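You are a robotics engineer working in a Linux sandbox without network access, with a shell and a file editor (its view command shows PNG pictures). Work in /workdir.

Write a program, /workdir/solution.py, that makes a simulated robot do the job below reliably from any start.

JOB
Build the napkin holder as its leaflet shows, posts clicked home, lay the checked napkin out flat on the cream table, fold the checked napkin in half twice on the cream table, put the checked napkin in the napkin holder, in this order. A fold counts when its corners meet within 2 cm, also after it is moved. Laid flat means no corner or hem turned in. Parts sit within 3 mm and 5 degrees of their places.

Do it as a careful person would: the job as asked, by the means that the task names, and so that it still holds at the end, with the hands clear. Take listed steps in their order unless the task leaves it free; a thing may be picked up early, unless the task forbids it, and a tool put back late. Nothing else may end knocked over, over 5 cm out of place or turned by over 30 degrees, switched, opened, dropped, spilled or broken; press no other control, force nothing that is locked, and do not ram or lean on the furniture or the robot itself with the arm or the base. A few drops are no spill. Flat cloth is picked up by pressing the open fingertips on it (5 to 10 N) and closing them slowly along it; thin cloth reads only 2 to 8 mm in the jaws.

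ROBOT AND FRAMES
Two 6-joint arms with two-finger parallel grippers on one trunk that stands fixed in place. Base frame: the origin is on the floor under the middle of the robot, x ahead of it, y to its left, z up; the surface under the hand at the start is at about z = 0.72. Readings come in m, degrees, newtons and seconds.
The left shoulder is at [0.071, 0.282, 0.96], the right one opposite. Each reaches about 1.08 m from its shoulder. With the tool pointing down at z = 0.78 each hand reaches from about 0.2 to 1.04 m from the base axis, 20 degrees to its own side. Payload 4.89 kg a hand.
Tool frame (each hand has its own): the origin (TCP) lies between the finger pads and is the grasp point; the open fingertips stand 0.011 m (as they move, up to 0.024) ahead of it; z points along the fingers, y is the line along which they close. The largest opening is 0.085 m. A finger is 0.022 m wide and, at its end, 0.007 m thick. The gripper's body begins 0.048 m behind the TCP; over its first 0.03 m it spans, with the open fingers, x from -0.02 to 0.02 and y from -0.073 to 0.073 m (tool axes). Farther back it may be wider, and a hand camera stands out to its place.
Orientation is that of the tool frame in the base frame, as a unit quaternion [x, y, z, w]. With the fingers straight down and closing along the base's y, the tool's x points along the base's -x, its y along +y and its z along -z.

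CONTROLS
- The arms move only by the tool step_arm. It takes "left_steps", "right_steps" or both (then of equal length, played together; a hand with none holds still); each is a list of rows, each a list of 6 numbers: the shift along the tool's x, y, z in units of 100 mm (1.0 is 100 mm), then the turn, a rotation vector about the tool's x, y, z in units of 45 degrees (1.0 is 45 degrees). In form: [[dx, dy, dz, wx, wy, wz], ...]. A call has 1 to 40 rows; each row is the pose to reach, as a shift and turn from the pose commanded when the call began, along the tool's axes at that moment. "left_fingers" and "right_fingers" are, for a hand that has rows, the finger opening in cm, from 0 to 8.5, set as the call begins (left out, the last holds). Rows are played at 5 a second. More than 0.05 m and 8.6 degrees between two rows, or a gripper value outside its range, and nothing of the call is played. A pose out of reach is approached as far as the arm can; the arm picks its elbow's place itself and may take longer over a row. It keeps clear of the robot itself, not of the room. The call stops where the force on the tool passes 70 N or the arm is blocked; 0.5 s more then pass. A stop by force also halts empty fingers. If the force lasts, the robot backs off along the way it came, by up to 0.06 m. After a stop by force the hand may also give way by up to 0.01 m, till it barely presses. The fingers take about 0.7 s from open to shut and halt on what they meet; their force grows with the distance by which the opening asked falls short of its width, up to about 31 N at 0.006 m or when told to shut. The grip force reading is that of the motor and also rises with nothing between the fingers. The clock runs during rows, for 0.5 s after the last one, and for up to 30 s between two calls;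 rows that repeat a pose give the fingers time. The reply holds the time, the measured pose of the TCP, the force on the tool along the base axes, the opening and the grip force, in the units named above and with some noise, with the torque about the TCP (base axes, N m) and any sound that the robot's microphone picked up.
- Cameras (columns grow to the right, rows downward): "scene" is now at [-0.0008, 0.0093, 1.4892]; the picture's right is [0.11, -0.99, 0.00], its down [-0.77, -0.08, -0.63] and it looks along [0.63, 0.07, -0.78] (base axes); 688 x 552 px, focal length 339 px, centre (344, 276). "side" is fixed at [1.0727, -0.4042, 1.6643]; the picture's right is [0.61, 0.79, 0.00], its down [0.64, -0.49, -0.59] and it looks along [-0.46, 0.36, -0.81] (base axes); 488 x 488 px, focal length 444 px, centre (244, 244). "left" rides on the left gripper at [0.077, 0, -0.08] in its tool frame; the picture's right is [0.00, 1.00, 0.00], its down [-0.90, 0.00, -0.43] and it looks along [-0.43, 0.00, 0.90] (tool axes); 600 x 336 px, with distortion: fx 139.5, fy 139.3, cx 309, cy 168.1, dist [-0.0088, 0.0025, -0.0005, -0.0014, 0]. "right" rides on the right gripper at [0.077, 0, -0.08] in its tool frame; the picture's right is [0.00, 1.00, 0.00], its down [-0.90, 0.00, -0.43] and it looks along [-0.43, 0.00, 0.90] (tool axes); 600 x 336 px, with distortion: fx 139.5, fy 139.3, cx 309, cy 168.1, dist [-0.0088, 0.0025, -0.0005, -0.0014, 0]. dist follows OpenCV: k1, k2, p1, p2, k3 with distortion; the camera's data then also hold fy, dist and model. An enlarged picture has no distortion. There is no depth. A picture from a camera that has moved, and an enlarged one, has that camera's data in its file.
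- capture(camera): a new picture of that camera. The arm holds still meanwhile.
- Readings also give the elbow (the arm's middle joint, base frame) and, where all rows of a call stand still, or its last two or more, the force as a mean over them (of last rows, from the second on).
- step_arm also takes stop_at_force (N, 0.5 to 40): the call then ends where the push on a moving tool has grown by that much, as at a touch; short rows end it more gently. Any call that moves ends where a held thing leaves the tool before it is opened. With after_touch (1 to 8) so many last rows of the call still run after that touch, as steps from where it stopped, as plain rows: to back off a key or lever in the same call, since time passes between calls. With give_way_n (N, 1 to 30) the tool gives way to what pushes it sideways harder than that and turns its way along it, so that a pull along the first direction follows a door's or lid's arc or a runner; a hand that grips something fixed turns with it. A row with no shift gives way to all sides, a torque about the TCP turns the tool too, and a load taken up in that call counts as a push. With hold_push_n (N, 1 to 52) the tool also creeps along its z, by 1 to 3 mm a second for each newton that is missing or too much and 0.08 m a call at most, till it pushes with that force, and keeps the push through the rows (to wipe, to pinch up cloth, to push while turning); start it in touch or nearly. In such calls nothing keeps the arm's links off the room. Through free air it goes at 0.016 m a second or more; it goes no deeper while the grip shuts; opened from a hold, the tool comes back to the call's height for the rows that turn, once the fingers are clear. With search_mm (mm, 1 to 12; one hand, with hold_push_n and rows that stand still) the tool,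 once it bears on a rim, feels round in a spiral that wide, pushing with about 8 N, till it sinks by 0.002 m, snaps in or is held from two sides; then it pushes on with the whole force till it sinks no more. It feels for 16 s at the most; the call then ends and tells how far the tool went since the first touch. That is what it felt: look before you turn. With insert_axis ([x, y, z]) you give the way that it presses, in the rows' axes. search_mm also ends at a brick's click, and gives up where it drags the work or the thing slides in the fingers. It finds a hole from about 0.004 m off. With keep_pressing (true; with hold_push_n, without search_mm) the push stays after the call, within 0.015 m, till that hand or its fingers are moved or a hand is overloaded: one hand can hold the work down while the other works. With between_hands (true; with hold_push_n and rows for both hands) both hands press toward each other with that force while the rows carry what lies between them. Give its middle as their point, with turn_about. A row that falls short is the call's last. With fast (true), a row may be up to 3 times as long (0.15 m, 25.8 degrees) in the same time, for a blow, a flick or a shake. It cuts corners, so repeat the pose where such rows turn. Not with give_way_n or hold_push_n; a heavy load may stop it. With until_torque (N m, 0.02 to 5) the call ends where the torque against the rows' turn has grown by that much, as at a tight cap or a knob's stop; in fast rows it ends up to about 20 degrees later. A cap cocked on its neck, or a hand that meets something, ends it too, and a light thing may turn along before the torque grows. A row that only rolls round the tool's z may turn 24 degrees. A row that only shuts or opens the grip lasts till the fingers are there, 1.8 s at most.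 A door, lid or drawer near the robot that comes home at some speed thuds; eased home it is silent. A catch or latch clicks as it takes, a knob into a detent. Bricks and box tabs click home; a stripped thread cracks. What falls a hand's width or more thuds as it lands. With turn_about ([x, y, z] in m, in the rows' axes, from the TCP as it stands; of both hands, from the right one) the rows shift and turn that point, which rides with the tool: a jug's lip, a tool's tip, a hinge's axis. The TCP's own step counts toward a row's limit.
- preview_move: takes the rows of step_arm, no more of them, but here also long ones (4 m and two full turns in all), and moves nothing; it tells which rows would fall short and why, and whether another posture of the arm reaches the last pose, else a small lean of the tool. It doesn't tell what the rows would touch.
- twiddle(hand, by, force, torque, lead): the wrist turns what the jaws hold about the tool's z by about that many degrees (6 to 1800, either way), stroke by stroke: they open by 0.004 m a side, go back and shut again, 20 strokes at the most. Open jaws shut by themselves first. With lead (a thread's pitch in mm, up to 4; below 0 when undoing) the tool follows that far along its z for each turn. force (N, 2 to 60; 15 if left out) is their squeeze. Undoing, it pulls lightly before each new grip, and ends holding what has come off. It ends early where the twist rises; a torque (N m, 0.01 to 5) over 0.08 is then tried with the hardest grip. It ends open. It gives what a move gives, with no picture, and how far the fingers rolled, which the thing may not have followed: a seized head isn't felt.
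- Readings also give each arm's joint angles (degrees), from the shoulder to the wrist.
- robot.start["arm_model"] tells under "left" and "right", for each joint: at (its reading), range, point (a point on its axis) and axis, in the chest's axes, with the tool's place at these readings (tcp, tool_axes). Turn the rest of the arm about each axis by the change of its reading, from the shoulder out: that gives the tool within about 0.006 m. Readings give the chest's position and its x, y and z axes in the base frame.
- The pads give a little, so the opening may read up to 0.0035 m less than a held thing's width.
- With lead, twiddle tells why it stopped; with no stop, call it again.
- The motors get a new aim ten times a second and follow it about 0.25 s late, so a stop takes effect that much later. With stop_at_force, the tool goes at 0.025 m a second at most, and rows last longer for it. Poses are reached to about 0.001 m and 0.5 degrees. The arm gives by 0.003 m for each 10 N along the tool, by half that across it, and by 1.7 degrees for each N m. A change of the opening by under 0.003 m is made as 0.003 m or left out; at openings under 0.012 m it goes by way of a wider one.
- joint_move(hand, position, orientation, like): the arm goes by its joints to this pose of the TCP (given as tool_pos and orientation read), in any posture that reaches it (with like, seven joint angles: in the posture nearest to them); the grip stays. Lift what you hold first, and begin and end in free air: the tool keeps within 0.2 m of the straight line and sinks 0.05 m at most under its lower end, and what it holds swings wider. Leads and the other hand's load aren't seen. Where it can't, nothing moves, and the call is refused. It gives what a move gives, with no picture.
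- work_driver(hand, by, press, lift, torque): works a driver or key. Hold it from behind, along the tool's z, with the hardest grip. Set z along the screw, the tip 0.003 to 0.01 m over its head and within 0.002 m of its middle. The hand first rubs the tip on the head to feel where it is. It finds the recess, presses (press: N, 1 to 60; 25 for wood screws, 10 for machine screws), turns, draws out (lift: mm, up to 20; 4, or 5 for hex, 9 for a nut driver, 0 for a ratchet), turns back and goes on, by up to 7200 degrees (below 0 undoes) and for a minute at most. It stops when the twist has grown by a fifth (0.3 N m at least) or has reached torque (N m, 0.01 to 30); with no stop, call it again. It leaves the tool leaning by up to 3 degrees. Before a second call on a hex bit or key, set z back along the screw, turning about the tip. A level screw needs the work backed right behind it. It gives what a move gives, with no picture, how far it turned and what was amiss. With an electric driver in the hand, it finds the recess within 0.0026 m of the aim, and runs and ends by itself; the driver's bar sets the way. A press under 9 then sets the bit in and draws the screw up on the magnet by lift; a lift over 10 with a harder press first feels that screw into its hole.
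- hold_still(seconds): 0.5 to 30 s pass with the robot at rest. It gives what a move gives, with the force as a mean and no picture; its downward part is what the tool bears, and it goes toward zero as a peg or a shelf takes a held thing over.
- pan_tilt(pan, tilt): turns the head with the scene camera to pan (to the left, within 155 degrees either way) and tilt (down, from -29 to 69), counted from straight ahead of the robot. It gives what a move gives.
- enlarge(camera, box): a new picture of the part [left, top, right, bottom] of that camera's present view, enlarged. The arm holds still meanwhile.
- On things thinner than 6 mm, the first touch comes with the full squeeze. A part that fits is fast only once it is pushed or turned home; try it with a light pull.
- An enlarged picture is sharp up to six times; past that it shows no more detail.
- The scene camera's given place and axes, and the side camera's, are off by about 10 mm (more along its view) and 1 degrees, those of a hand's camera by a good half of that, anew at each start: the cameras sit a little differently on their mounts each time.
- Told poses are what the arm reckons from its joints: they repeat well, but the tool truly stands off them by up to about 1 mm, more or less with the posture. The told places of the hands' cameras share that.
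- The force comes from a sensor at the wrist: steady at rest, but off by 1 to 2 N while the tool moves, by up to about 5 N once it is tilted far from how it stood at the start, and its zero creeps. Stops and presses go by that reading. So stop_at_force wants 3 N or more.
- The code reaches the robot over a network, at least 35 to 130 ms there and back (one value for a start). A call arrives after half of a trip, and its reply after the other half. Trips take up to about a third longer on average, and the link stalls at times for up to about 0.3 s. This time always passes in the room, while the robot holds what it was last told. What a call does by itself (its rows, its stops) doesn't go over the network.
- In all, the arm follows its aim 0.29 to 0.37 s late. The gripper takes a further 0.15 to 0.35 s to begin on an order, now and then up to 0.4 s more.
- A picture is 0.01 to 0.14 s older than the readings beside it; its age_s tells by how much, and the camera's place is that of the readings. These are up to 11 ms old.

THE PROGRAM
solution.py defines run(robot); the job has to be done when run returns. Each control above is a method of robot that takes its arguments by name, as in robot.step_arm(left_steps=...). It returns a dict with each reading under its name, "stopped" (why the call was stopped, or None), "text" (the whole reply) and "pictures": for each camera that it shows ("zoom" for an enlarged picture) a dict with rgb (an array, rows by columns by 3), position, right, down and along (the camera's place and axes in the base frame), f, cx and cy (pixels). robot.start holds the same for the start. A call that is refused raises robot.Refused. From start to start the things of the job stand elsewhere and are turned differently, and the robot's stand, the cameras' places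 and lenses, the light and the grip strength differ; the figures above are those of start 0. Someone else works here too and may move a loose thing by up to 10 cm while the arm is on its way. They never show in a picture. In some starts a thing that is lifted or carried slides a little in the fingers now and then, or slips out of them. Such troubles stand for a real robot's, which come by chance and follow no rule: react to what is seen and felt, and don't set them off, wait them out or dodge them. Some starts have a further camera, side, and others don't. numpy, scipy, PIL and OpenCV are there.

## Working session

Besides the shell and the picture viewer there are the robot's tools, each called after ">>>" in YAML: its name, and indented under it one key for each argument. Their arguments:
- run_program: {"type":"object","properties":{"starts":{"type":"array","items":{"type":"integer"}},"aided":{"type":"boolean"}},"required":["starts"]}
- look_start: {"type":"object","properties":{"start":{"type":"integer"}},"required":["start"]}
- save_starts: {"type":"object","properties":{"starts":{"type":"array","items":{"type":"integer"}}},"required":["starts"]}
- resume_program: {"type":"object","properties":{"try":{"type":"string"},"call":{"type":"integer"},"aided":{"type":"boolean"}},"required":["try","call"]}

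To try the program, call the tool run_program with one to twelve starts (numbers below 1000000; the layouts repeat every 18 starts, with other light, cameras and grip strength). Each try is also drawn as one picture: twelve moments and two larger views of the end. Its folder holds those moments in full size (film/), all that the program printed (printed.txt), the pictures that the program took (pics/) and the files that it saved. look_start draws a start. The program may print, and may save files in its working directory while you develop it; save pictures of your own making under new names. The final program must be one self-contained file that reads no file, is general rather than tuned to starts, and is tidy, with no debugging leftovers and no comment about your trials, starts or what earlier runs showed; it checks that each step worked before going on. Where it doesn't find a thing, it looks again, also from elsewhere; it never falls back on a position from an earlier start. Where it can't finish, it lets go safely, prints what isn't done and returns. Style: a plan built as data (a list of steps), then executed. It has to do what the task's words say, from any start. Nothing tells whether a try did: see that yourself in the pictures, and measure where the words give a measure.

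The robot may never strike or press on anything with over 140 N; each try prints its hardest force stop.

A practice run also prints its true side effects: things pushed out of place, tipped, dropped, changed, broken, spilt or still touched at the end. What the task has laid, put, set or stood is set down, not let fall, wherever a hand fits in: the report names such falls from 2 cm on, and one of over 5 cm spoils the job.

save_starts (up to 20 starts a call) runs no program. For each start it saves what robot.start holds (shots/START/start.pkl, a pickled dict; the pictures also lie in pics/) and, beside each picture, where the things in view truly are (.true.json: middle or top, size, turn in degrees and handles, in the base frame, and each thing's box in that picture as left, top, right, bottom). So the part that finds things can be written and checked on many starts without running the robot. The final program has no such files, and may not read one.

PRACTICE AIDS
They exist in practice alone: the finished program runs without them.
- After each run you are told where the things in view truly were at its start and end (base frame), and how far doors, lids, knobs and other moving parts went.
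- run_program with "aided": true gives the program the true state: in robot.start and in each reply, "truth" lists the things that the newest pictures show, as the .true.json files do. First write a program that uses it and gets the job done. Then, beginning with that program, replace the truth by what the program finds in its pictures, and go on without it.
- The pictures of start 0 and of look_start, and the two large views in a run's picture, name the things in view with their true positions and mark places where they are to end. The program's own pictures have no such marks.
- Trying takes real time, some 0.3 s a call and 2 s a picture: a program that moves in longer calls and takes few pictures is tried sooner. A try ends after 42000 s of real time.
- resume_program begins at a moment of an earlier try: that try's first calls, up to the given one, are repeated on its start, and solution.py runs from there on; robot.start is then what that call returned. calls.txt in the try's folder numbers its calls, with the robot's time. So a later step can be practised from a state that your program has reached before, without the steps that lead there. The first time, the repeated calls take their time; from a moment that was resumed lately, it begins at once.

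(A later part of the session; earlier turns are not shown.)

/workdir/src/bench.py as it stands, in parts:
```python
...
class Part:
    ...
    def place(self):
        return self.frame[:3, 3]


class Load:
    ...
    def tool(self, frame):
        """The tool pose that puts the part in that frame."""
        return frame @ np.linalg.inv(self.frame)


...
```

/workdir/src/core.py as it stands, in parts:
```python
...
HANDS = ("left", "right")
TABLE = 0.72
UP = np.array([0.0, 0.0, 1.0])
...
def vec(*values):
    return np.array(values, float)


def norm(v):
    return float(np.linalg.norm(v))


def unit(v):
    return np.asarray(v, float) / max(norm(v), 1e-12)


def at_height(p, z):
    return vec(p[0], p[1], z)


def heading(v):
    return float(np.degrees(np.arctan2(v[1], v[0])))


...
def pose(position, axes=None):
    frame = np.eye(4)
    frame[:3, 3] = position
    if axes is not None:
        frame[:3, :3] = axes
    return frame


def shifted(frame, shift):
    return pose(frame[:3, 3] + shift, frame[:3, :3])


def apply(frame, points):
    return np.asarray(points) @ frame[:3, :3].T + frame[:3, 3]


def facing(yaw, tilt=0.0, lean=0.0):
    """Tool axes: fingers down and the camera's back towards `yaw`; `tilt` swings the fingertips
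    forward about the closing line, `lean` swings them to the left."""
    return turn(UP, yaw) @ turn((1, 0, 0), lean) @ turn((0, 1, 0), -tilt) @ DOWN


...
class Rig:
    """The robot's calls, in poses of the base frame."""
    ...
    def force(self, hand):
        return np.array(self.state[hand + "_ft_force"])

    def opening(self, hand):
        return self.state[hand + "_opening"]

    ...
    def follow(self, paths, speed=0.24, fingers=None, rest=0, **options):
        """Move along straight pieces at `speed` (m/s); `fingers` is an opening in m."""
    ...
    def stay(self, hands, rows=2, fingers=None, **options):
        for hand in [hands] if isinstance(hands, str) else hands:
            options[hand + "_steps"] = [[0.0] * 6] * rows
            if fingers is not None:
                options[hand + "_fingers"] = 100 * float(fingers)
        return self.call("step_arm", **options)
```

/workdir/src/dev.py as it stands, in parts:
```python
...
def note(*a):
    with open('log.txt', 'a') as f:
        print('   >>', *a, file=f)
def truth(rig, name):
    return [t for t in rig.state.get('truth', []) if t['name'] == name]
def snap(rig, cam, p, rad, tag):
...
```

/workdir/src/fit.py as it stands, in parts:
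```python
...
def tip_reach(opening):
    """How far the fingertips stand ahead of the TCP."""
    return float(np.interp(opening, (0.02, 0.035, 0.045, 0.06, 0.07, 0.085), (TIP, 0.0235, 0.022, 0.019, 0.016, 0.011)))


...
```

View /workdir/tmp/a.png

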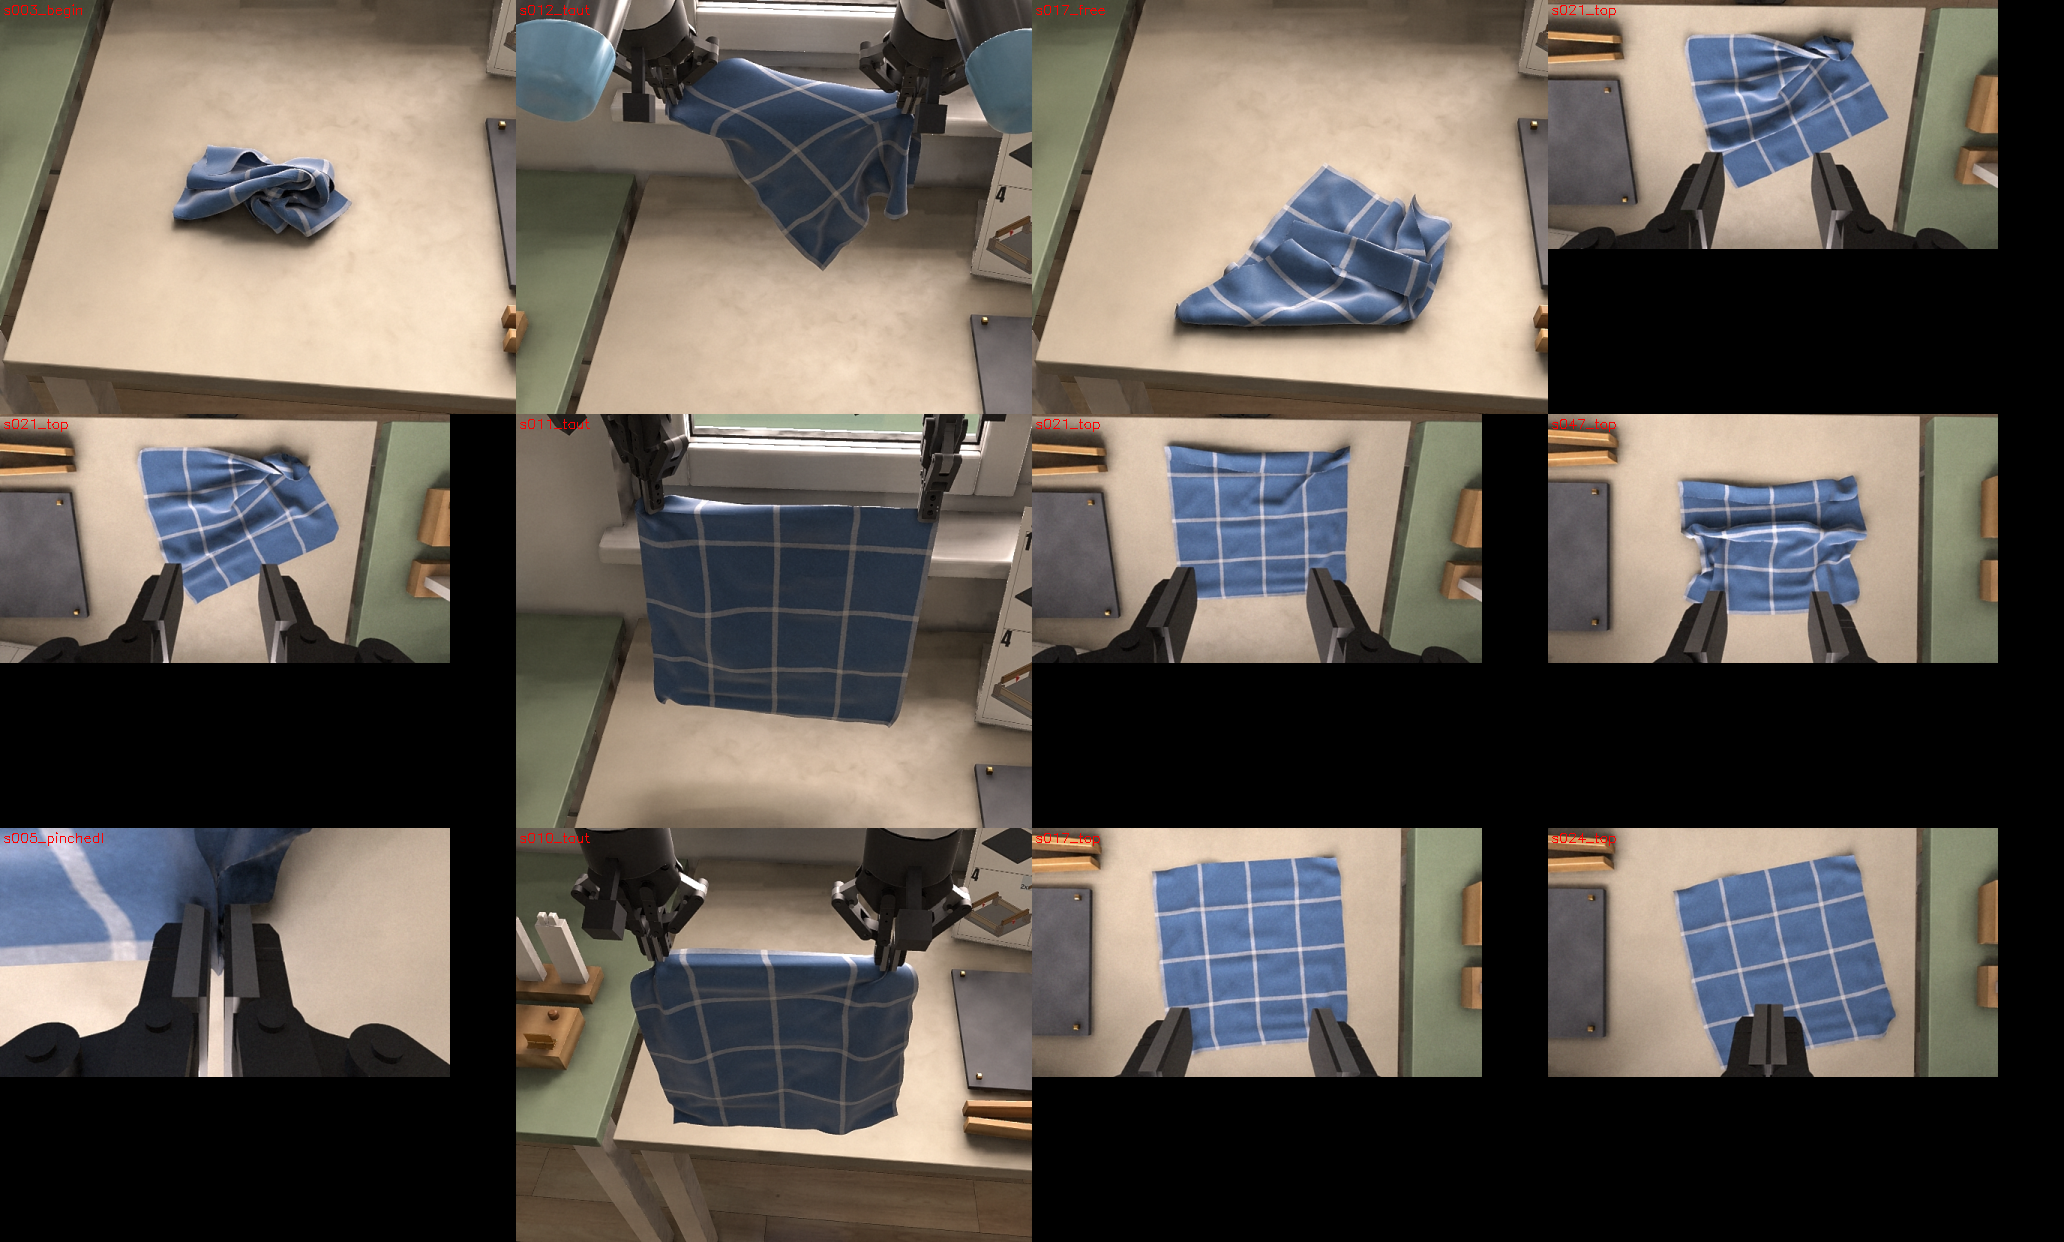

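```bash
cd /workdir && cat > src/cl1.py <<'E'
SIDE = 0.33
def corners(rig):
    return np.array(truth(rig, 'checked napkin')[0]['own_corners'])
def tip_pose(point, axes, opening):
    "tool pose whose lowest fingertip edge is at the point's height, fingertip middle above the point"
    return pose(point + UP * 0.011 * abs(axes[2, 0]) - axes[:, 2] * tip_reach(opening), axes)
def pinch(rig, frames, opening=0.06, push=6):
    rig.follow({h: [shifted(F, UP * 0.09), shifted(F, UP * 0.007)] for h, F in frames.items()}, fingers=opening)
    rig.stay(list(frames), 5, hold_push_n=push)
    rig.stay(list(frames), 2, fingers=0, hold_push_n=push)
    note('pinch', [rig.opening(h) for h in frames])
    return min(rig.opening(h) for h in frames) > 0.0005
def shift2(rig, *shifts, hands=HANDS, **k):
    return rig.follow({h: [shifted(rig.tool(h), s) for s in shifts] for h in hands}, **k)
def taut(rig, extra=0.03, force=3):
    e = unit(rig.place('left') - rig.place('right'))
    rig.follow({'left': [shifted(rig.tool('left'), e * extra)], 'right': [shifted(rig.tool('right'), -e * extra)]}, stop_at_force=force)
    s = norm(rig.place('left') - rig.place('right')); note('span', s, rig.force('left'), rig.force('right')); return s
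def tell(rig, tag):
    t = truth(rig, 'checked napkin')
    if t:
        c = np.array(t[0]['own_corners'])
        note(tag, t[0]['own_corners'], 'open', t[0]['lies_open'], 'top', t[0]['top_z'], 'sides', np.linalg.norm(c - np.roll(c, -1, 0), axis=1).round(3))
def top(rig, W, tag, rad=0.22, z=1.1):
    rig.follow({'left': [shifted(rig.tool('left'), UP * 0.08), pose(vec(W[0] + 0.08, W[1], z), facing(0, 0))],
                'right': [shifted(rig.tool('right'), UP * 0.08), pose(vec(0.45, -0.4, 1.0), facing(0))]}, fingers=0.085)
    snap(rig, 'left', at_height(W, TABLE), rad, tag); tell(rig, tag)
def tips(rig, tag, hands=HANDS, rad=0.05):
    for h in hands:
        snap(rig, h, apply(rig.tool(h), vec(0, 0, 0.02)), rad, tag + h[0])
def side(rig, p, rad, tag):
    snap(rig, 'scene', p, rad, tag); tell(rig, tag)
def pair_at(mid, e, half, axes):
    return {h: tip_pose(mid + e * half * s, axes[h], 0) for h, s in (('left', 1), ('right', -1))}
def run2(rig, stops, **k):
    return rig.follow({h: [s[h] for s in stops] for h in HANDS}, **k)
def flat_round(rig, a, b, body, W, inset=0.045, opening=0.06, back=0.014):
    "a, b: corners; returns with the cloth laid and still held just above the table"
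    a, b = at_height(a, TABLE), at_height(b, TABLE)
    if a[1] + 0.3 * a[0] < b[1] + 0.3 * b[0]: a, b = b, a
    e = unit(a - b); n = np.cross(e, UP); s = -np.sign(n @ (body - a)); n = n * s
    ax = facing(heading(e) - 90)
    if not pinch(rig, {'left': tip_pose(a - e * inset - n * back, ax, opening), 'right': tip_pose(b + e * inset - n * back, ax, opening)}, opening): print('miss')
    tips(rig, 'pinched')
    half = norm(rig.place('left') - rig.place('right')) / 2
    X, Y = vec(s, 0, 0), vec(0, 1, 0); axes = {h: facing(0) for h in HANDS}
    shift2(rig, UP * 0.33)
    run2(rig, [pair_at(at_height(W - X * 0.22, TABLE + 0.34), Y, half, axes)])
    half = taut(rig, 0.04) / 2 - 0.002
    side(rig, at_height(W - X * 0.22, TABLE + 0.2), 0.22, 'hang')
    run2(rig, [pair_at(at_height(W + X * x, TABLE + z), Y, half, axes) for x, z in ((-0.22, 0.32), (-0.17, 0.29), (0.10, 0.03), (0.15, 0.02))], speed=0.15)
    return X, Y
E
cat > src/e6.py <<'E'
def run(robot):
    rig = Rig(robot)
    W = vec(0.585, 0.075, TABLE)
    C = np.array([[0.775, -0.028, TABLE], [0.463, -0.114, TABLE], [0.395, 0.2, TABLE], [0.70, 0.265, TABLE]])
    X, Y = flat_round(rig, C[0], C[1], W, W, inset=0.05)
    tips(rig, 'low')
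    rig.follow({h: [shifted(rig.tool(h), -UP * 0.016 - Y * s * 0.012)] for h, s in zip(HANDS, (1, -1))}, speed=0.05)
    rig.stay(HANDS, 5, hold_push_n=8)
    tips(rig, 'down')
    for o, dz in ((0.02, 0), (0.035, 0.0005), (0.048, 0.002), (0.06, 0.0025), (0.07, 0.003)):
        rig.follow({h: [shifted(rig.tool(h), -UP * dz + Y * s * 0.007)] for h, s in zip(HANDS, (1, -1))}, fingers=o, rest=1)
        note(o, rig.force('left'), rig.force('right'))
    tips(rig, 'open')
    top(rig, W, 'top')
E
./mk.py core eye fit dev cl1 e6; cat mk.py
```

```text
#!/usr/bin/env python3
import sys
open('/workdir/solution.py','w').write('\n'.join(open('/workdir/src/'+n+'.py').read() for n in sys.argv[1:]))
compile(open('/workdir/solution.py').read(),'solution.py','exec')
```

>>> resume_program:
  try: "013_start4"
  call: 86
  aided: true

```text
start 4: the program ran to its end; ended at 162 s after 26 calls; force stops 0; side effects: none; picture: runs/022_start4/film.png
truly, at the start (base frame, m): oak slat middle [0.427, -0.317, 0.736], turned -87.0 degrees; oak slat middle [0.388, -0.315, 0.736], turned -93.0 degrees; oak slat middle [0.605, -0.526, 0.736], turned 5.0 degrees; oak slat middle [0.613, -0.565, 0.736], turned 0.0 degrees; grooved post middle [0.5, -0.647, 0.735], turned 38.0 degrees; grooved post middle [0.418, -0.613, 0.735], turned -121.0 degrees; grooved post middle [0.614, -0.704, 0.735], turned 95.0 degrees; grooved post middle [0.608, -0.634, 0.735], turned 73.0 degrees; checked napkin middle [0.578, 0.047, 0.739], its own corners [[0.524, 0.048, 0.728], [0.571, -0.053, 0.723], [0.582, 0.127, 0.744], [0.543, 0.164, 0.721]], 19% lying open; cream table top [0.685, -0.67, 0.72], turned -90.0 degrees; napkin holder top [0.59, -0.355, 0.732], turned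 -90.0 degrees; napkin holder middle [0.59, -0.355, 0.73], turned -90.0 degrees
truly, at the end (base frame, m): oak slat middle [0.427, -0.317, 0.736], turned -87.0 degrees; oak slat middle [0.388, -0.315, 0.736], turned -93.0 degrees; oak slat middle [0.605, -0.526, 0.736], turned 5.0 degrees; oak slat middle [0.613, -0.565, 0.736], turned 0.0 degrees; grooved post middle [0.5, -0.647, 0.735], turned 38.0 degrees; grooved post middle [0.418, -0.613, 0.735], turned -121.0 degrees; grooved post middle [0.614, -0.704, 0.735], turned 95.0 degrees; grooved post middle [0.608, -0.634, 0.735], turned 73.0 degrees; checked napkin middle [0.604, 0.1, 0.723], its own corners [[0.721, 0.187, 0.732], [0.76, -0.069, 0.721], [0.441, -0.045, 0.737], [0.486, 0.231, 0.731]], 85% lying open; cream table top [0.685, -0.67, 0.72], turned -90.0 degrees; napkin holder top [0.59, -0.355, 0.732], turned -90.0 degrees; napkin holder middle [0.59, -0.355, 0.73], turned -90.0 degrees
truly, parts that move: left front window handle turns from 0 (shut) to 90 (open) degrees: 0 at the start, 0 to 0 on the way, 0 at the end
```

```bash
cd /workdir && ls && ls runs/022_start4 && cat runs/022_start4/log.txt | tail -40
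```

```text
lg.py
lib.py
mk.py
mont.py
pics
runs
shots
solution.py
src
start0
t1.py
t2.py
t3.py
t4.py
t5.py
t6.py
t7.py
t8.py
tmp
calls.txt
film
film.png
log.txt
pics
printed.txt
s004_pinchedl.png
s005_pinchedr.png
s010_hang.png
s012_lowl.png
s013_lowr.png
s016_downl.png
s017_downr.png
s023_openl.png
s024_openr.png
s026_top.png
solution.py
#1 t=129.2 real=349 step_arm {'left_steps': 12, 'left_fingers': 6.0, 'right_steps': 12, 'right_fingers': 6.0} | l [0.7231, -0.0268, 0.7462] F[-0.5, -0.3, 0.4] o=0.0608 g=0.0 | r [0.5085, -0.0872, 0.7458] F[-0.5, -0.6, 0.1] o=0.0605 g=0.0 
#2 t=130.9 real=352 step_arm {'hold_push_n': 6, 'left_steps': 5, 'right_steps': 5} | l [0.7234, -0.027, 0.7398] F[-1.6, 0.7, 7.7] o=0.0612 g=1.8 | r [0.508, -0.0873, 0.74] F[-1.8, -1.5, 7.5] o=0.0608 g=1.5 
#3 t=136.8 real=378 step_arm {'hold_push_n': 6, 'left_steps': 2, 'left_fingers': 0.0, 'right_steps': 2, 'right_fingers': 0.0} | l [0.7225, -0.0274, 0.7471] F[-3.4, -1.8, 6.2] o=0.0032 g=14.4 | r [0.5094, -0.0868, 0.7454] F[1.3, -0.3, 4.5] o=0.0011 g=41.6 
   >> pinch [0.0032, 0.0011]
#4 t=136.8 real=378 enlarge {'camera': 'left', 'box': [208, 141, 409, 254]} 
#5 t=136.8 real=379 enlarge {'camera': 'right', 'box': [208, 141, 409, 254]} 
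#6 t=139.1 real=388 step_arm {'left_steps': 7, 'right_steps': 7} | l [0.7226, -0.0288, 1.074] F[-2.5, -0.9, -0.7] o=0.0022 g=8.9 | r [0.5096, -0.087, 1.0737] F[1.6, 0.0, -0.9] o=0.0011 g=42.0 
#7 t=141.8 real=401 step_arm {'left_steps': 10, 'right_steps': 10} | l [0.3647, 0.1842, 1.0864] F[0.2, -1.8, 0.2] o=0.0022 g=8.3 | r [0.3648, -0.0349, 1.0837] F[-0.4, 1.0, 0.8] o=0.0011 g=41.7 
#8 t=143.0 real=405 step_arm {'stop_at_force': 3, 'left_steps': 1, 'right_steps': 1} | l [0.3645, 0.1854, 1.0865] F[-0.4, -2.2, 0.2] o=0.0022 g=8.9 | r [0.3641, -0.0371, 1.0845] F[-1.1, 2.6, 0.1] o=0.0011 g=41.5 stopped in row 1 (right hand): the force on the tool changed by as much as was asked; the commanded pose now lies on the row's line, as far along as the tool got
   >> span 0.22250934811823075 [-0.4 -2.2  0.2] [-1.1  2.6  0.1]
#9 t=143.0 real=406 capture {'camera': 'scene'} taken
#10 t=143.0 real=407 enlarge {'camera': 'scene', 'box': [199, 213, 452, 416]} 
   >> hang [[0.377, 0.173, 0.999], [0.377, -0.064, 1.053], [0.354, -0.007, 0.749], [0.346, 0.215, 0.805]] open 0.13 top 1.072 sides [0.243 0.31  0.229 0.201]
#11 t=147.4 real=424 step_arm {'left_steps': 18, 'right_steps': 18} | l [0.7367, 0.1852, 0.7659] F[-0.4, -1.9, 0.4] o=0.0022 g=8.5 | r [0.7356, -0.036, 0.7624] F[-1.4, 1.2, -0.3] o=0.0011 g=41.8 
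#12 t=147.4 real=425 enlarge {'camera': 'left', 'box': [208, 141, 409, 254]} 
#13 t=147.4 real=426 enlarge {'camera': 'right', 'box': [208, 141, 409, 254]} 
#14 t=148.7 real=431 step_arm {'left_steps': 2, 'right_steps': 2} | l [0.7371, 0.1731, 0.7509] F[-0.6, 0.7, 2.9] o=0.0022 g=7.9 | r [0.7357, -0.0241, 0.7468] F[-0.7, -0.1, 0.7] o=0.0011 g=41.6 
#15 t=150.4 real=441 step_arm {'hold_push_n': 8, 'left_steps': 5, 'right_steps': 5} | l [0.7382, 0.1733, 0.7499] F[0.2, 0.6, 6.9] o=0.0022 g=8.3 | r [0.7358, -0.0241, 0.7457] F[-0.3, -1.0, 8.2] o=0.0011 g=42.0 
#16 t=150.4 real=442 enlarge {'camera': 'left', 'box': [208, 141, 409, 254]} 
#17 t=150.4 real=443 enlarge {'camera': 'right', 'box': [208, 141, 409, 254]} 
#18 t=151.7 real=448 step_arm {'left_steps': 2, 'left_fingers': 2.0, 'right_steps': 2, 'right_fingers': 2.0} | l [0.7372, 0.1806, 0.747] F[-0.8, -1.5, 0.7] o=0.0202 g=0.0 | r [0.7358, -0.0299, 0.7454] F[-2.2, 2.8, 8.9] o=0.0205 g=0.3 
   >> 0.02 [-0.8 -1.5  0.7] [-2.2  2.8  8.9]
#19 t=152.8 real=453 step_arm {'left_steps': 2, 'left_fingers': 3.5000000000000004, 'right_steps': 2, 'right_fingers': 3.5000000000000004} | l [0.737, 0.1871, 0.7465] F[-0.2, -1.2, 0.5] o=0.0349 g=0.0 | r [0.7357, -0.0377, 0.7441] F[-0.7, 1.1, 6.9] o=0.0356 g=0.1 
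   >> 0.035 [-0.2 -1.2  0.5] [-0.7  1.1  6.9]
#20 t=154.7 real=460 step_arm {'left_steps': 2, 'left_fingers': 4.8, 'right_steps': 2, 'right_fingers': 4.8} | l [0.737, 0.1941, 0.7445] F[-0.5, -2.3, 1.1] o=0.0479 g=0.0 | r [0.7358, -0.0447, 0.7426] F[-1.7, 1.4, 7.1] o=0.0479 g=0.7 
   >> 0.048 [-0.5 -2.3  1.1] [-1.7  1.4  7.1]
#21 t=156.5 real=466 step_arm {'left_steps': 2, 'left_fingers': 6.0, 'right_steps': 2, 'right_fingers': 6.0} | l [0.7367, 0.2016, 0.7415] F[0.5, -0.4, 0.3] o=0.0601 g=0.0 | r [0.7353, -0.0511, 0.7399] F[-0.9, 1.2, 5.2] o=0.0608 g=1.8 
   >> 0.06 [ 0.5 -0.4  0.3] [-0.9  1.2  5.2]
#22 t=158.2 real=471 step_arm {'left_steps': 2, 'left_fingers': 7.000000000000001, 'right_steps': 2, 'right_fingers': 7.000000000000001} | l [0.7371, 0.2087, 0.7386] F[-0.8, -0.8, 0.1] o=0.0698 g=0.1 | r [0.7355, -0.0582, 0.7368] F[-1.1, 0.6, 6.8] o=0.0713 g=1.7 
   >> 0.07 [-0.8 -0.8  0.1] [-1.1  0.6  6.8]
#23 t=158.2 real=472 enlarge {'camera': 'left', 'box': [208, 141, 409, 254]} 
#24 t=158.2 real=472 enlarge {'camera': 'right', 'box': [208, 141, 409, 254]} 
#25 t=161.9 real=477 step_arm {'left_steps': 13, 'left_fingers': 8.5, 'right_steps': 13, 'right_fingers': 8.5} | l [0.6659, 0.0745, 1.1005] F[-0.4, 0.1, -0.4] o=0.085 g=0.0 | r [0.4479, -0.3974, 1.0003] F[-0.7, -0.7, -0.1] o=0.0853 g=0.1 
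#26 t=161.9 real=477 enlarge {'camera': 'left', 'box': [176, 26, 441, 174]} 
   >> top [[0.721, 0.187, 0.732], [0.76, -0.069, 0.721], [0.441, -0.045, 0.737], [0.486, 0.231, 0.731]] open 0.85 top 0.746 sides [0.259 0.32  0.28  0.239]
```

```bash
cd /workdir && cat src/core.py src/eye.py src/dev.py
```

```text
import functools
import itertools
import re

import cv2
import numpy as np
from scipy import ndimage, optimize
from scipy.spatial.transform import Rotation

HANDS = ("left", "right")
TABLE = 0.72
UP = np.array([0.0, 0.0, 1.0])
DOWN = np.diag([-1.0, 1.0, -1.0])
TIP = 0.024


class Trouble(Exception):
    """A step did not work out."""


# ---------------------------------------------------------------- geometry

def vec(*values):
    return np.array(values, float)


def norm(v):
    return float(np.linalg.norm(v))


def unit(v):
    return np.asarray(v, float) / max(norm(v), 1e-12)


def at_height(p, z):
    return vec(p[0], p[1], z)


def heading(v):
    return float(np.degrees(np.arctan2(v[1], v[0])))


def direction(degrees):
    return vec(np.cos(np.radians(degrees)), np.sin(np.radians(degrees)), 0)


def wrap(degrees, period=360.0):
    return (degrees + period / 2) % period - period / 2


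def rotation(rotvec):
    return cv2.Rodrigues(np.asarray(rotvec, float))[0]


def turn(axis, degrees):
    return rotation(unit(axis) * np.radians(degrees))


def pose(position, axes=None):
    frame = np.eye(4)
    frame[:3, 3] = position
    if axes is not None:
        frame[:3, :3] = axes
    return frame


def shifted(frame, shift):
    return pose(frame[:3, 3] + shift, frame[:3, :3])


def apply(frame, points):
    return np.asarray(points) @ frame[:3, :3].T + frame[:3, 3]


def facing(yaw, tilt=0.0, lean=0.0):
    """Tool axes: fingers down and the camera's back towards `yaw`; `tilt` swings the fingertips
    forward about the closing line, `lean` swings them to the left."""
    return turn(UP, yaw) @ turn((1, 0, 0), lean) @ turn((0, 1, 0), -tilt) @ DOWN


def swing_and_yaw(axes):
    pivot = np.cross(-UP, axes[:, 2])
    swing = unit(pivot) * np.arctan2(norm(pivot), -axes[2, 2])
    return swing, heading(-(rotation(-swing) @ axes)[:, 0])


# ---------------------------------------------------------------- the arms

class Arm:
    """Closed-form inverse kinematics of one arm, elbow up, from the robot's own arm model."""

    def __init__(self, name, start):
        model = start["arm_model"][name]
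        points = np.array(model["point"]) + start["chest position"]
        across = unit(model["axis"][1])
        flat = [p - across * (p @ across) for p in points]
        self.mirror = vec(1, -1 if name == "left" else 1, 1)
        self.root = points[0]
        self.upper, self.fore = norm(flat[3] - flat[1]), norm(flat[4] - flat[3])
        self.side = abs((points[5] - points[0]) @ across)
        self.wrist = abs((points[6] - points[5]) @ unit(model["axis"][5]))
        self.hand = abs((np.array(model["tcp"]) - model["point"][5]) @ unit(model["axis"][6]))
        self.limits = np.delete(np.array(model["range"]), 2, 0)

    def solve(self, frame):
        """Joint angles and the places of shoulder, elbow, forearm's end and two wrist joints."""
        x, z = frame[:3, 0] * self.mirror, frame[:3, 2] * self.mirror
        centre = (frame[:3, 3] - self.root) * self.mirror - z * self.hand
        if np.hypot(*centre[:2]) < self.side + 0.05:
            return None
        pan = heading(centre) - np.degrees(np.arcsin(self.side / np.hypot(*centre[:2])))
        out, across = direction(pan), direction(pan + 90)
        link = unit(np.cross(z, across))
        end = centre - link * self.wrist - across * self.side
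        bend = (end @ end - self.upper ** 2 - self.fore ** 2) / (2 * self.upper * self.fore)
        if abs(bend) >= 1:
            return None
        elbow = np.arccos(bend)
        lift = np.arctan2(end @ out, end[2]) - np.arctan2(self.fore * np.sin(elbow), self.upper + self.fore * bend)
        pitch = np.degrees(lift + elbow) - wrap(np.degrees(np.arctan2(link @ out, link[2])) - 90)
        roll = np.degrees(np.arctan2(np.cross(x, link) @ z, -x @ link))
        angles = vec(pan, np.degrees(lift), np.degrees(elbow), pitch, np.degrees(np.arccos(z @ across)), roll)
        knee = self.upper * (out * np.sin(lift) + UP * np.cos(lift))
        places = np.array([across * self.side, knee, end, end + across * self.side, centre])
        return angles, places * self.mirror + self.root

    def margin(self, frame):
        """Degrees left to the nearest joint limit or singular posture; below 0 if out of reach."""
        solution = self.solve(frame)
        if solution is None:
            return -90.0
        q = solution[0]
        return float(min((q - self.limits[:, 0]).min(), (self.limits[:, 1] - q).min(),
                         q[2] - 10, q[4] - 20, 160 - q[4]))

    def yaw(self, frame):
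        """The tool's yaw, counted so that a straight change of it keeps the last joint in range."""
        yaw = swing_and_yaw(frame[:3, :3])[1]
        solution = self.solve(frame)
        rough = heading(frame[:3, 3] - self.root) if solution is None else \
            (solution[0][0] - solution[0][5]) * self.mirror[1]
        return rough + wrap(yaw - rough)

    def line(self, begin, end):
        """The pose as a function of the share of the way, and the turn in degrees."""
        swings = [swing_and_yaw(f[:3, :3])[0] for f in (begin, end)]
        yaws = [self.yaw(f) for f in (begin, end)]

        def between(s):
            axes = rotation(swings[0] + s * (swings[1] - swings[0])) @ facing(yaws[0] + s * (yaws[1] - yaws[0]))
            return pose(begin[:3, 3] + s * (end[:3, 3] - begin[:3, 3]), axes)

        stops = [between(s)[:3, :3] for s in np.linspace(0, 1, 5)]
        return between, 4 * max(np.degrees(Rotation.from_matrix(a.T @ b).magnitude())
                                for a, b in zip(stops, stops[1:]))


class Rig:
    """The robot's calls, in poses of the base frame."""

    def __init__(self, robot):
        self.robot = robot
        self.state, self.snaps = dict(robot.start), 0
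        self.arms = {hand: Arm(hand, robot.start) for hand in HANDS}

    def call(self, name, **arguments):
        reply = getattr(self.robot, name)(**arguments)
        self.state.update(reply)
        self.snaps += bool(re.search(r"heard:.*(snap|click)", reply["text"]))
        return reply

    def tool(self, hand):
        return pose(self.state[hand + "_tool_pos"], Rotation.from_quat(self.state[hand + "_orientation"]).as_matrix())

    def place(self, hand):
        return np.array(self.state[hand + "_tool_pos"])

    def force(self, hand):
        return np.array(self.state[hand + "_ft_force"])

    def opening(self, hand):
        return self.state[hand + "_opening"]

    def rows(self, paths, speed):
        """Cut the hands' paths, which have equally many stops, into rows that they play together."""
        rows = {hand: [] for hand in paths}
        last = {hand: self.tool(hand) for hand in paths}
        for stops in zip(*paths.values()):
            goal = dict(zip(paths, stops))
            lines = {hand: self.arms[hand].line(last[hand], goal[hand]) for hand in paths}
            count = max(max(norm(goal[h][:3, 3] - last[h][:3, 3]) * 5 / speed, lines[h][1] / 8.2) for h in paths)
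            count = max(1, int(np.ceil(count - 0.02)))
            for hand in paths:
                rows[hand] += [lines[hand][0](k / count) for k in range(1, count + 1)]
            last = goal
        return rows

    def follow(self, paths, speed=0.24, fingers=None, rest=0, **options):
        """Move along straight pieces at `speed` (m/s); `fingers` is an opening in m."""
        rows = self.rows(paths, speed)
        rows = {hand: frames + frames[-1:] * rest for hand, frames in rows.items()}
        origin = {hand: self.tool(hand) for hand in paths}
        for first in range(0, len(next(iter(rows.values()))), 40):
            arguments = dict(options)
            for hand, frames in rows.items():
                steps = [np.linalg.inv(origin[hand]) @ frame for frame in frames[first:first + 40]]
                arguments[hand + "_steps"] = [
                    np.r_[s[:3, 3] * 10, Rotation.from_matrix(s[:3, :3]).as_rotvec() * 4 / np.pi].tolist()
                    for s in steps]
                origin[hand] = origin[hand] @ steps[-1]
                if fingers is not None:
                    arguments[hand + "_fingers"] = 100 * float(fingers)
            reply = self.call("step_arm", **arguments)
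            if reply["stopped"]:
                break
        return reply

    def move(self, hand, *stops, **options):
        return self.follow({hand: stops}, **options)

    def nudge(self, hand, shift, **options):
        return self.move(hand, shifted(self.tool(hand), shift), **options)

    def stay(self, hands, rows=2, fingers=None, **options):
        for hand in [hands] if isinstance(hands, str) else hands:
            options[hand + "_steps"] = [[0.0] * 6] * rows
            if fingers is not None:
                options[hand + "_fingers"] = 100 * float(fingers)
        return self.call("step_arm", **options)


# ---------------------------------------------------------------- pictures

class View:
    """An undistorted picture; `frame` holds the camera's place and its right, down and along axes."""

    def __init__(self, picture, trim=np.eye(4), white=None):
        self.rgb, self.white = picture["rgb"], white
        self.told = camera_frame(picture)
        self.frame = self.told @ trim
        self.f, self.centre = picture["f"], vec(picture["cx"], picture["cy"]) - 0.5
        self.logs = np.log(cv2.GaussianBlur(self.rgb.astype(np.float32), (0, 0), 0.7) + 12)
        self.fingers = []

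    @property
    def place(self):
        return self.frame[:3, 3]

    def project(self, points):
        local = (np.asarray(points) - self.place) @ self.frame[:3, :3]
        return self.centre + self.f * local[..., :2] / np.maximum(local[..., 2:], 1e-4)

    def scale(self, points):
        """Pixels to the metre at these points."""
        return self.f / np.maximum((points - self.place) @ self.frame[:3, 2], 0.02)

    def sample(self, pixels, image=None):
        """Colours at the pixels; NaN outside the picture."""
        image = self.rgb.astype(np.float32) if image is None else image
        grid = pixels.astype(np.float32).reshape(len(pixels), -1, 2)
        colours = cv2.remap(image, grid, None, cv2.INTER_LINEAR, borderValue=(np.nan,) * 3)
        return colours.reshape(pixels.shape[:-1] + image.shape[2:])


def camera_frame(picture):
    axes = np.column_stack([picture["right"], picture["down"], picture["along"]])
    return pose(picture["position"], Rotation.from_matrix(axes).as_matrix())


class Eye:
    """The camera on one hand; `trim` corrects its told place and `white` is the table's tint in it."""

    def __init__(self, rig, hand):
        self.rig, self.hand = rig, hand
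        self.lens = View(rig.robot.start["pictures"][hand])
        self.mount = np.linalg.inv(rig.tool(hand)) @ self.lens.told
        self.trim, self.white = np.eye(4), None

    def look(self, points=None):
        """An enlarged picture that takes in the points as far as it can, or else the whole view."""
        tool, size = self.rig.tool(self.hand), vec(*self.lens.rgb.shape[1::-1])
        low, high = vec(0, 0), size
        if points is not None:
            self.lens.frame = tool @ self.mount @ self.trim
            pixels = self.lens.project(points).clip(0, size)
            low, high = pixels.min(0), pixels.max(0)
        half = np.maximum((high - low) / 2, 24)
        middle = ((low + high) / 2).clip(half, size - half)
        box = np.r_[np.floor(middle - half), np.ceil(middle + half)].astype(int).tolist()
        picture = self.rig.call("enlarge", camera=self.hand, box=box)["pictures"]["zoom"]
        # The camera's place is reckoned from the tool's reading, so that the two can't disagree.
        place = self.rig.place(self.hand) + camera_frame(picture)[:3, :3] @ self.mount[:3, :3].T @ self.mount[:3, 3]
        view = View({**picture, "position": place}, self.trim, self.white)
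        view.fingers = [(fingers_shape(round(self.rig.opening(self.hand), 3)), tool)]
        if self.white is None:
            view.white = self.white = table_white(view)
        return view

    def aim(self, target, distance, axes):
        """The tool pose with these axes whose camera has the target well in view."""
        return pose(target - axes @ (unit((-0.2, 0, 1)) * distance + self.mount[:3, 3]), axes)
import os, time, pickle
np.set_printoptions(precision=4, suppress=True, linewidth=150)
START = int(os.getcwd().split('start')[-1].split('_')[0]) if 'start' in os.getcwd() else -1
T0 = time.time()
_call = Rig.call
def _logged(self, name, **k):
    r = _call(self, name, **k)
    self.n = getattr(self, 'n', 0) + 1
    extra = [l for l in r['text'].split('\n') if not l.startswith(('t:', 'left_', 'right_', 'chest', 'head', 'left j', 'right j')) and 'times; it has' not in l]
    with open('log.txt', 'a') as f:
        f.write(f"#{self.n} t={self.state['t']} real={time.time()-T0:.0f} {name} " + str({a: (len(b) if a.endswith('_steps') else b) for a, b in k.items()}) + ''.join(
            f" | {h[0]} {self.state[h+'_tool_pos']} F{self.state[h+'_ft_force']} o={self.state[h+'_opening']} g={self.state[h+'_gripper_force']}" for h in HANDS if h + '_steps' in k) + ' ' + ' / '.join(extra) + '\n')
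    return r
Rig.call = _logged
def note(*a):
    with open('log.txt', 'a') as f:
        print('   >>', *a, file=f)
def truth(rig, name):
    return [t for t in rig.state.get('truth', []) if t['name'] == name]
def snap(rig, cam, p, rad, tag):
    "dev picture about world point p"
    if cam in HANDS:
        c = dict(f=139.5, cx=309, cy=168); d = apply(np.linalg.inv(rig.tool(cam)), p) - vec(.077, 0, -.08)
        v = vec(d[1], d @ vec(-.903, 0, -.43), d @ vec(-.43, 0, .903)); W, H = 600, 336
    else:
        if not hasattr(rig, 'sc') or rig.sc[0] != rig.state['head pan, tilt']:
            rig.sc = rig.state['head pan, tilt'], rig.call('capture', camera='scene')['pictures']['scene']
        c = rig.sc[1]; d = p - c['position']; v = vec(d @ c['right'], d @ c['down'], d @ c['along']); H, W = c['rgb'].shape[:2]
    u = c['cx'] + c['f'] * v[0] / v[2]; w = c['cy'] + c['f'] * v[1] / v[2]; r = c['f'] * rad / v[2]
    rx = min(r * W / H, W / 2); r = min(r, H / 2); u = np.clip(u, rx, W - rx); w = np.clip(w, r, H - r)
    pic = rig.call('enlarge', camera=cam, box=[int(u - rx), int(w - r), int(u + rx), int(w + r)])['pictures']['zoom']
    cv2.imwrite(f's{rig.n:03d}_{tag}.png', pic['rgb'][:, :, ::-1])
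    return pic
def dbg(view, tag, *things):
    global DBG
    DBG = globals().get('DBG', 0) + 1
    k = 2 if tag == 'stock' else 1
    im = cv2.resize(view.rgb, None, fx=k, fy=k, interpolation=cv2.INTER_CUBIC)
    for shape, frame in things:
        for p in visible_edges(view, shape, frame, [t for t in things if t[0] is not shape])[1]:
            cv2.circle(im, (int((p[0] * k + (k - 1) / 2) * 8), int((p[1] * k + (k - 1) / 2) * 8)), 5, (0, 255, 0), -1, cv2.LINE_AA, 3)
    cv2.imwrite(f'd{DBG:03d}_{tag}.jpg', im[:, :, ::-1])
    pickle.dump((dict(rgb=view.rgb, told=view.told, frame=view.frame, f=view.f, centre=view.centre, white=view.white, fingers=[(s.boxes, f) for s, f in view.fingers]), [(s.boxes, f) for s, f in things]), open(f'd{DBG:03d}_{tag}.pkl', 'wb'))
    note('pic', DBG, tag)
```

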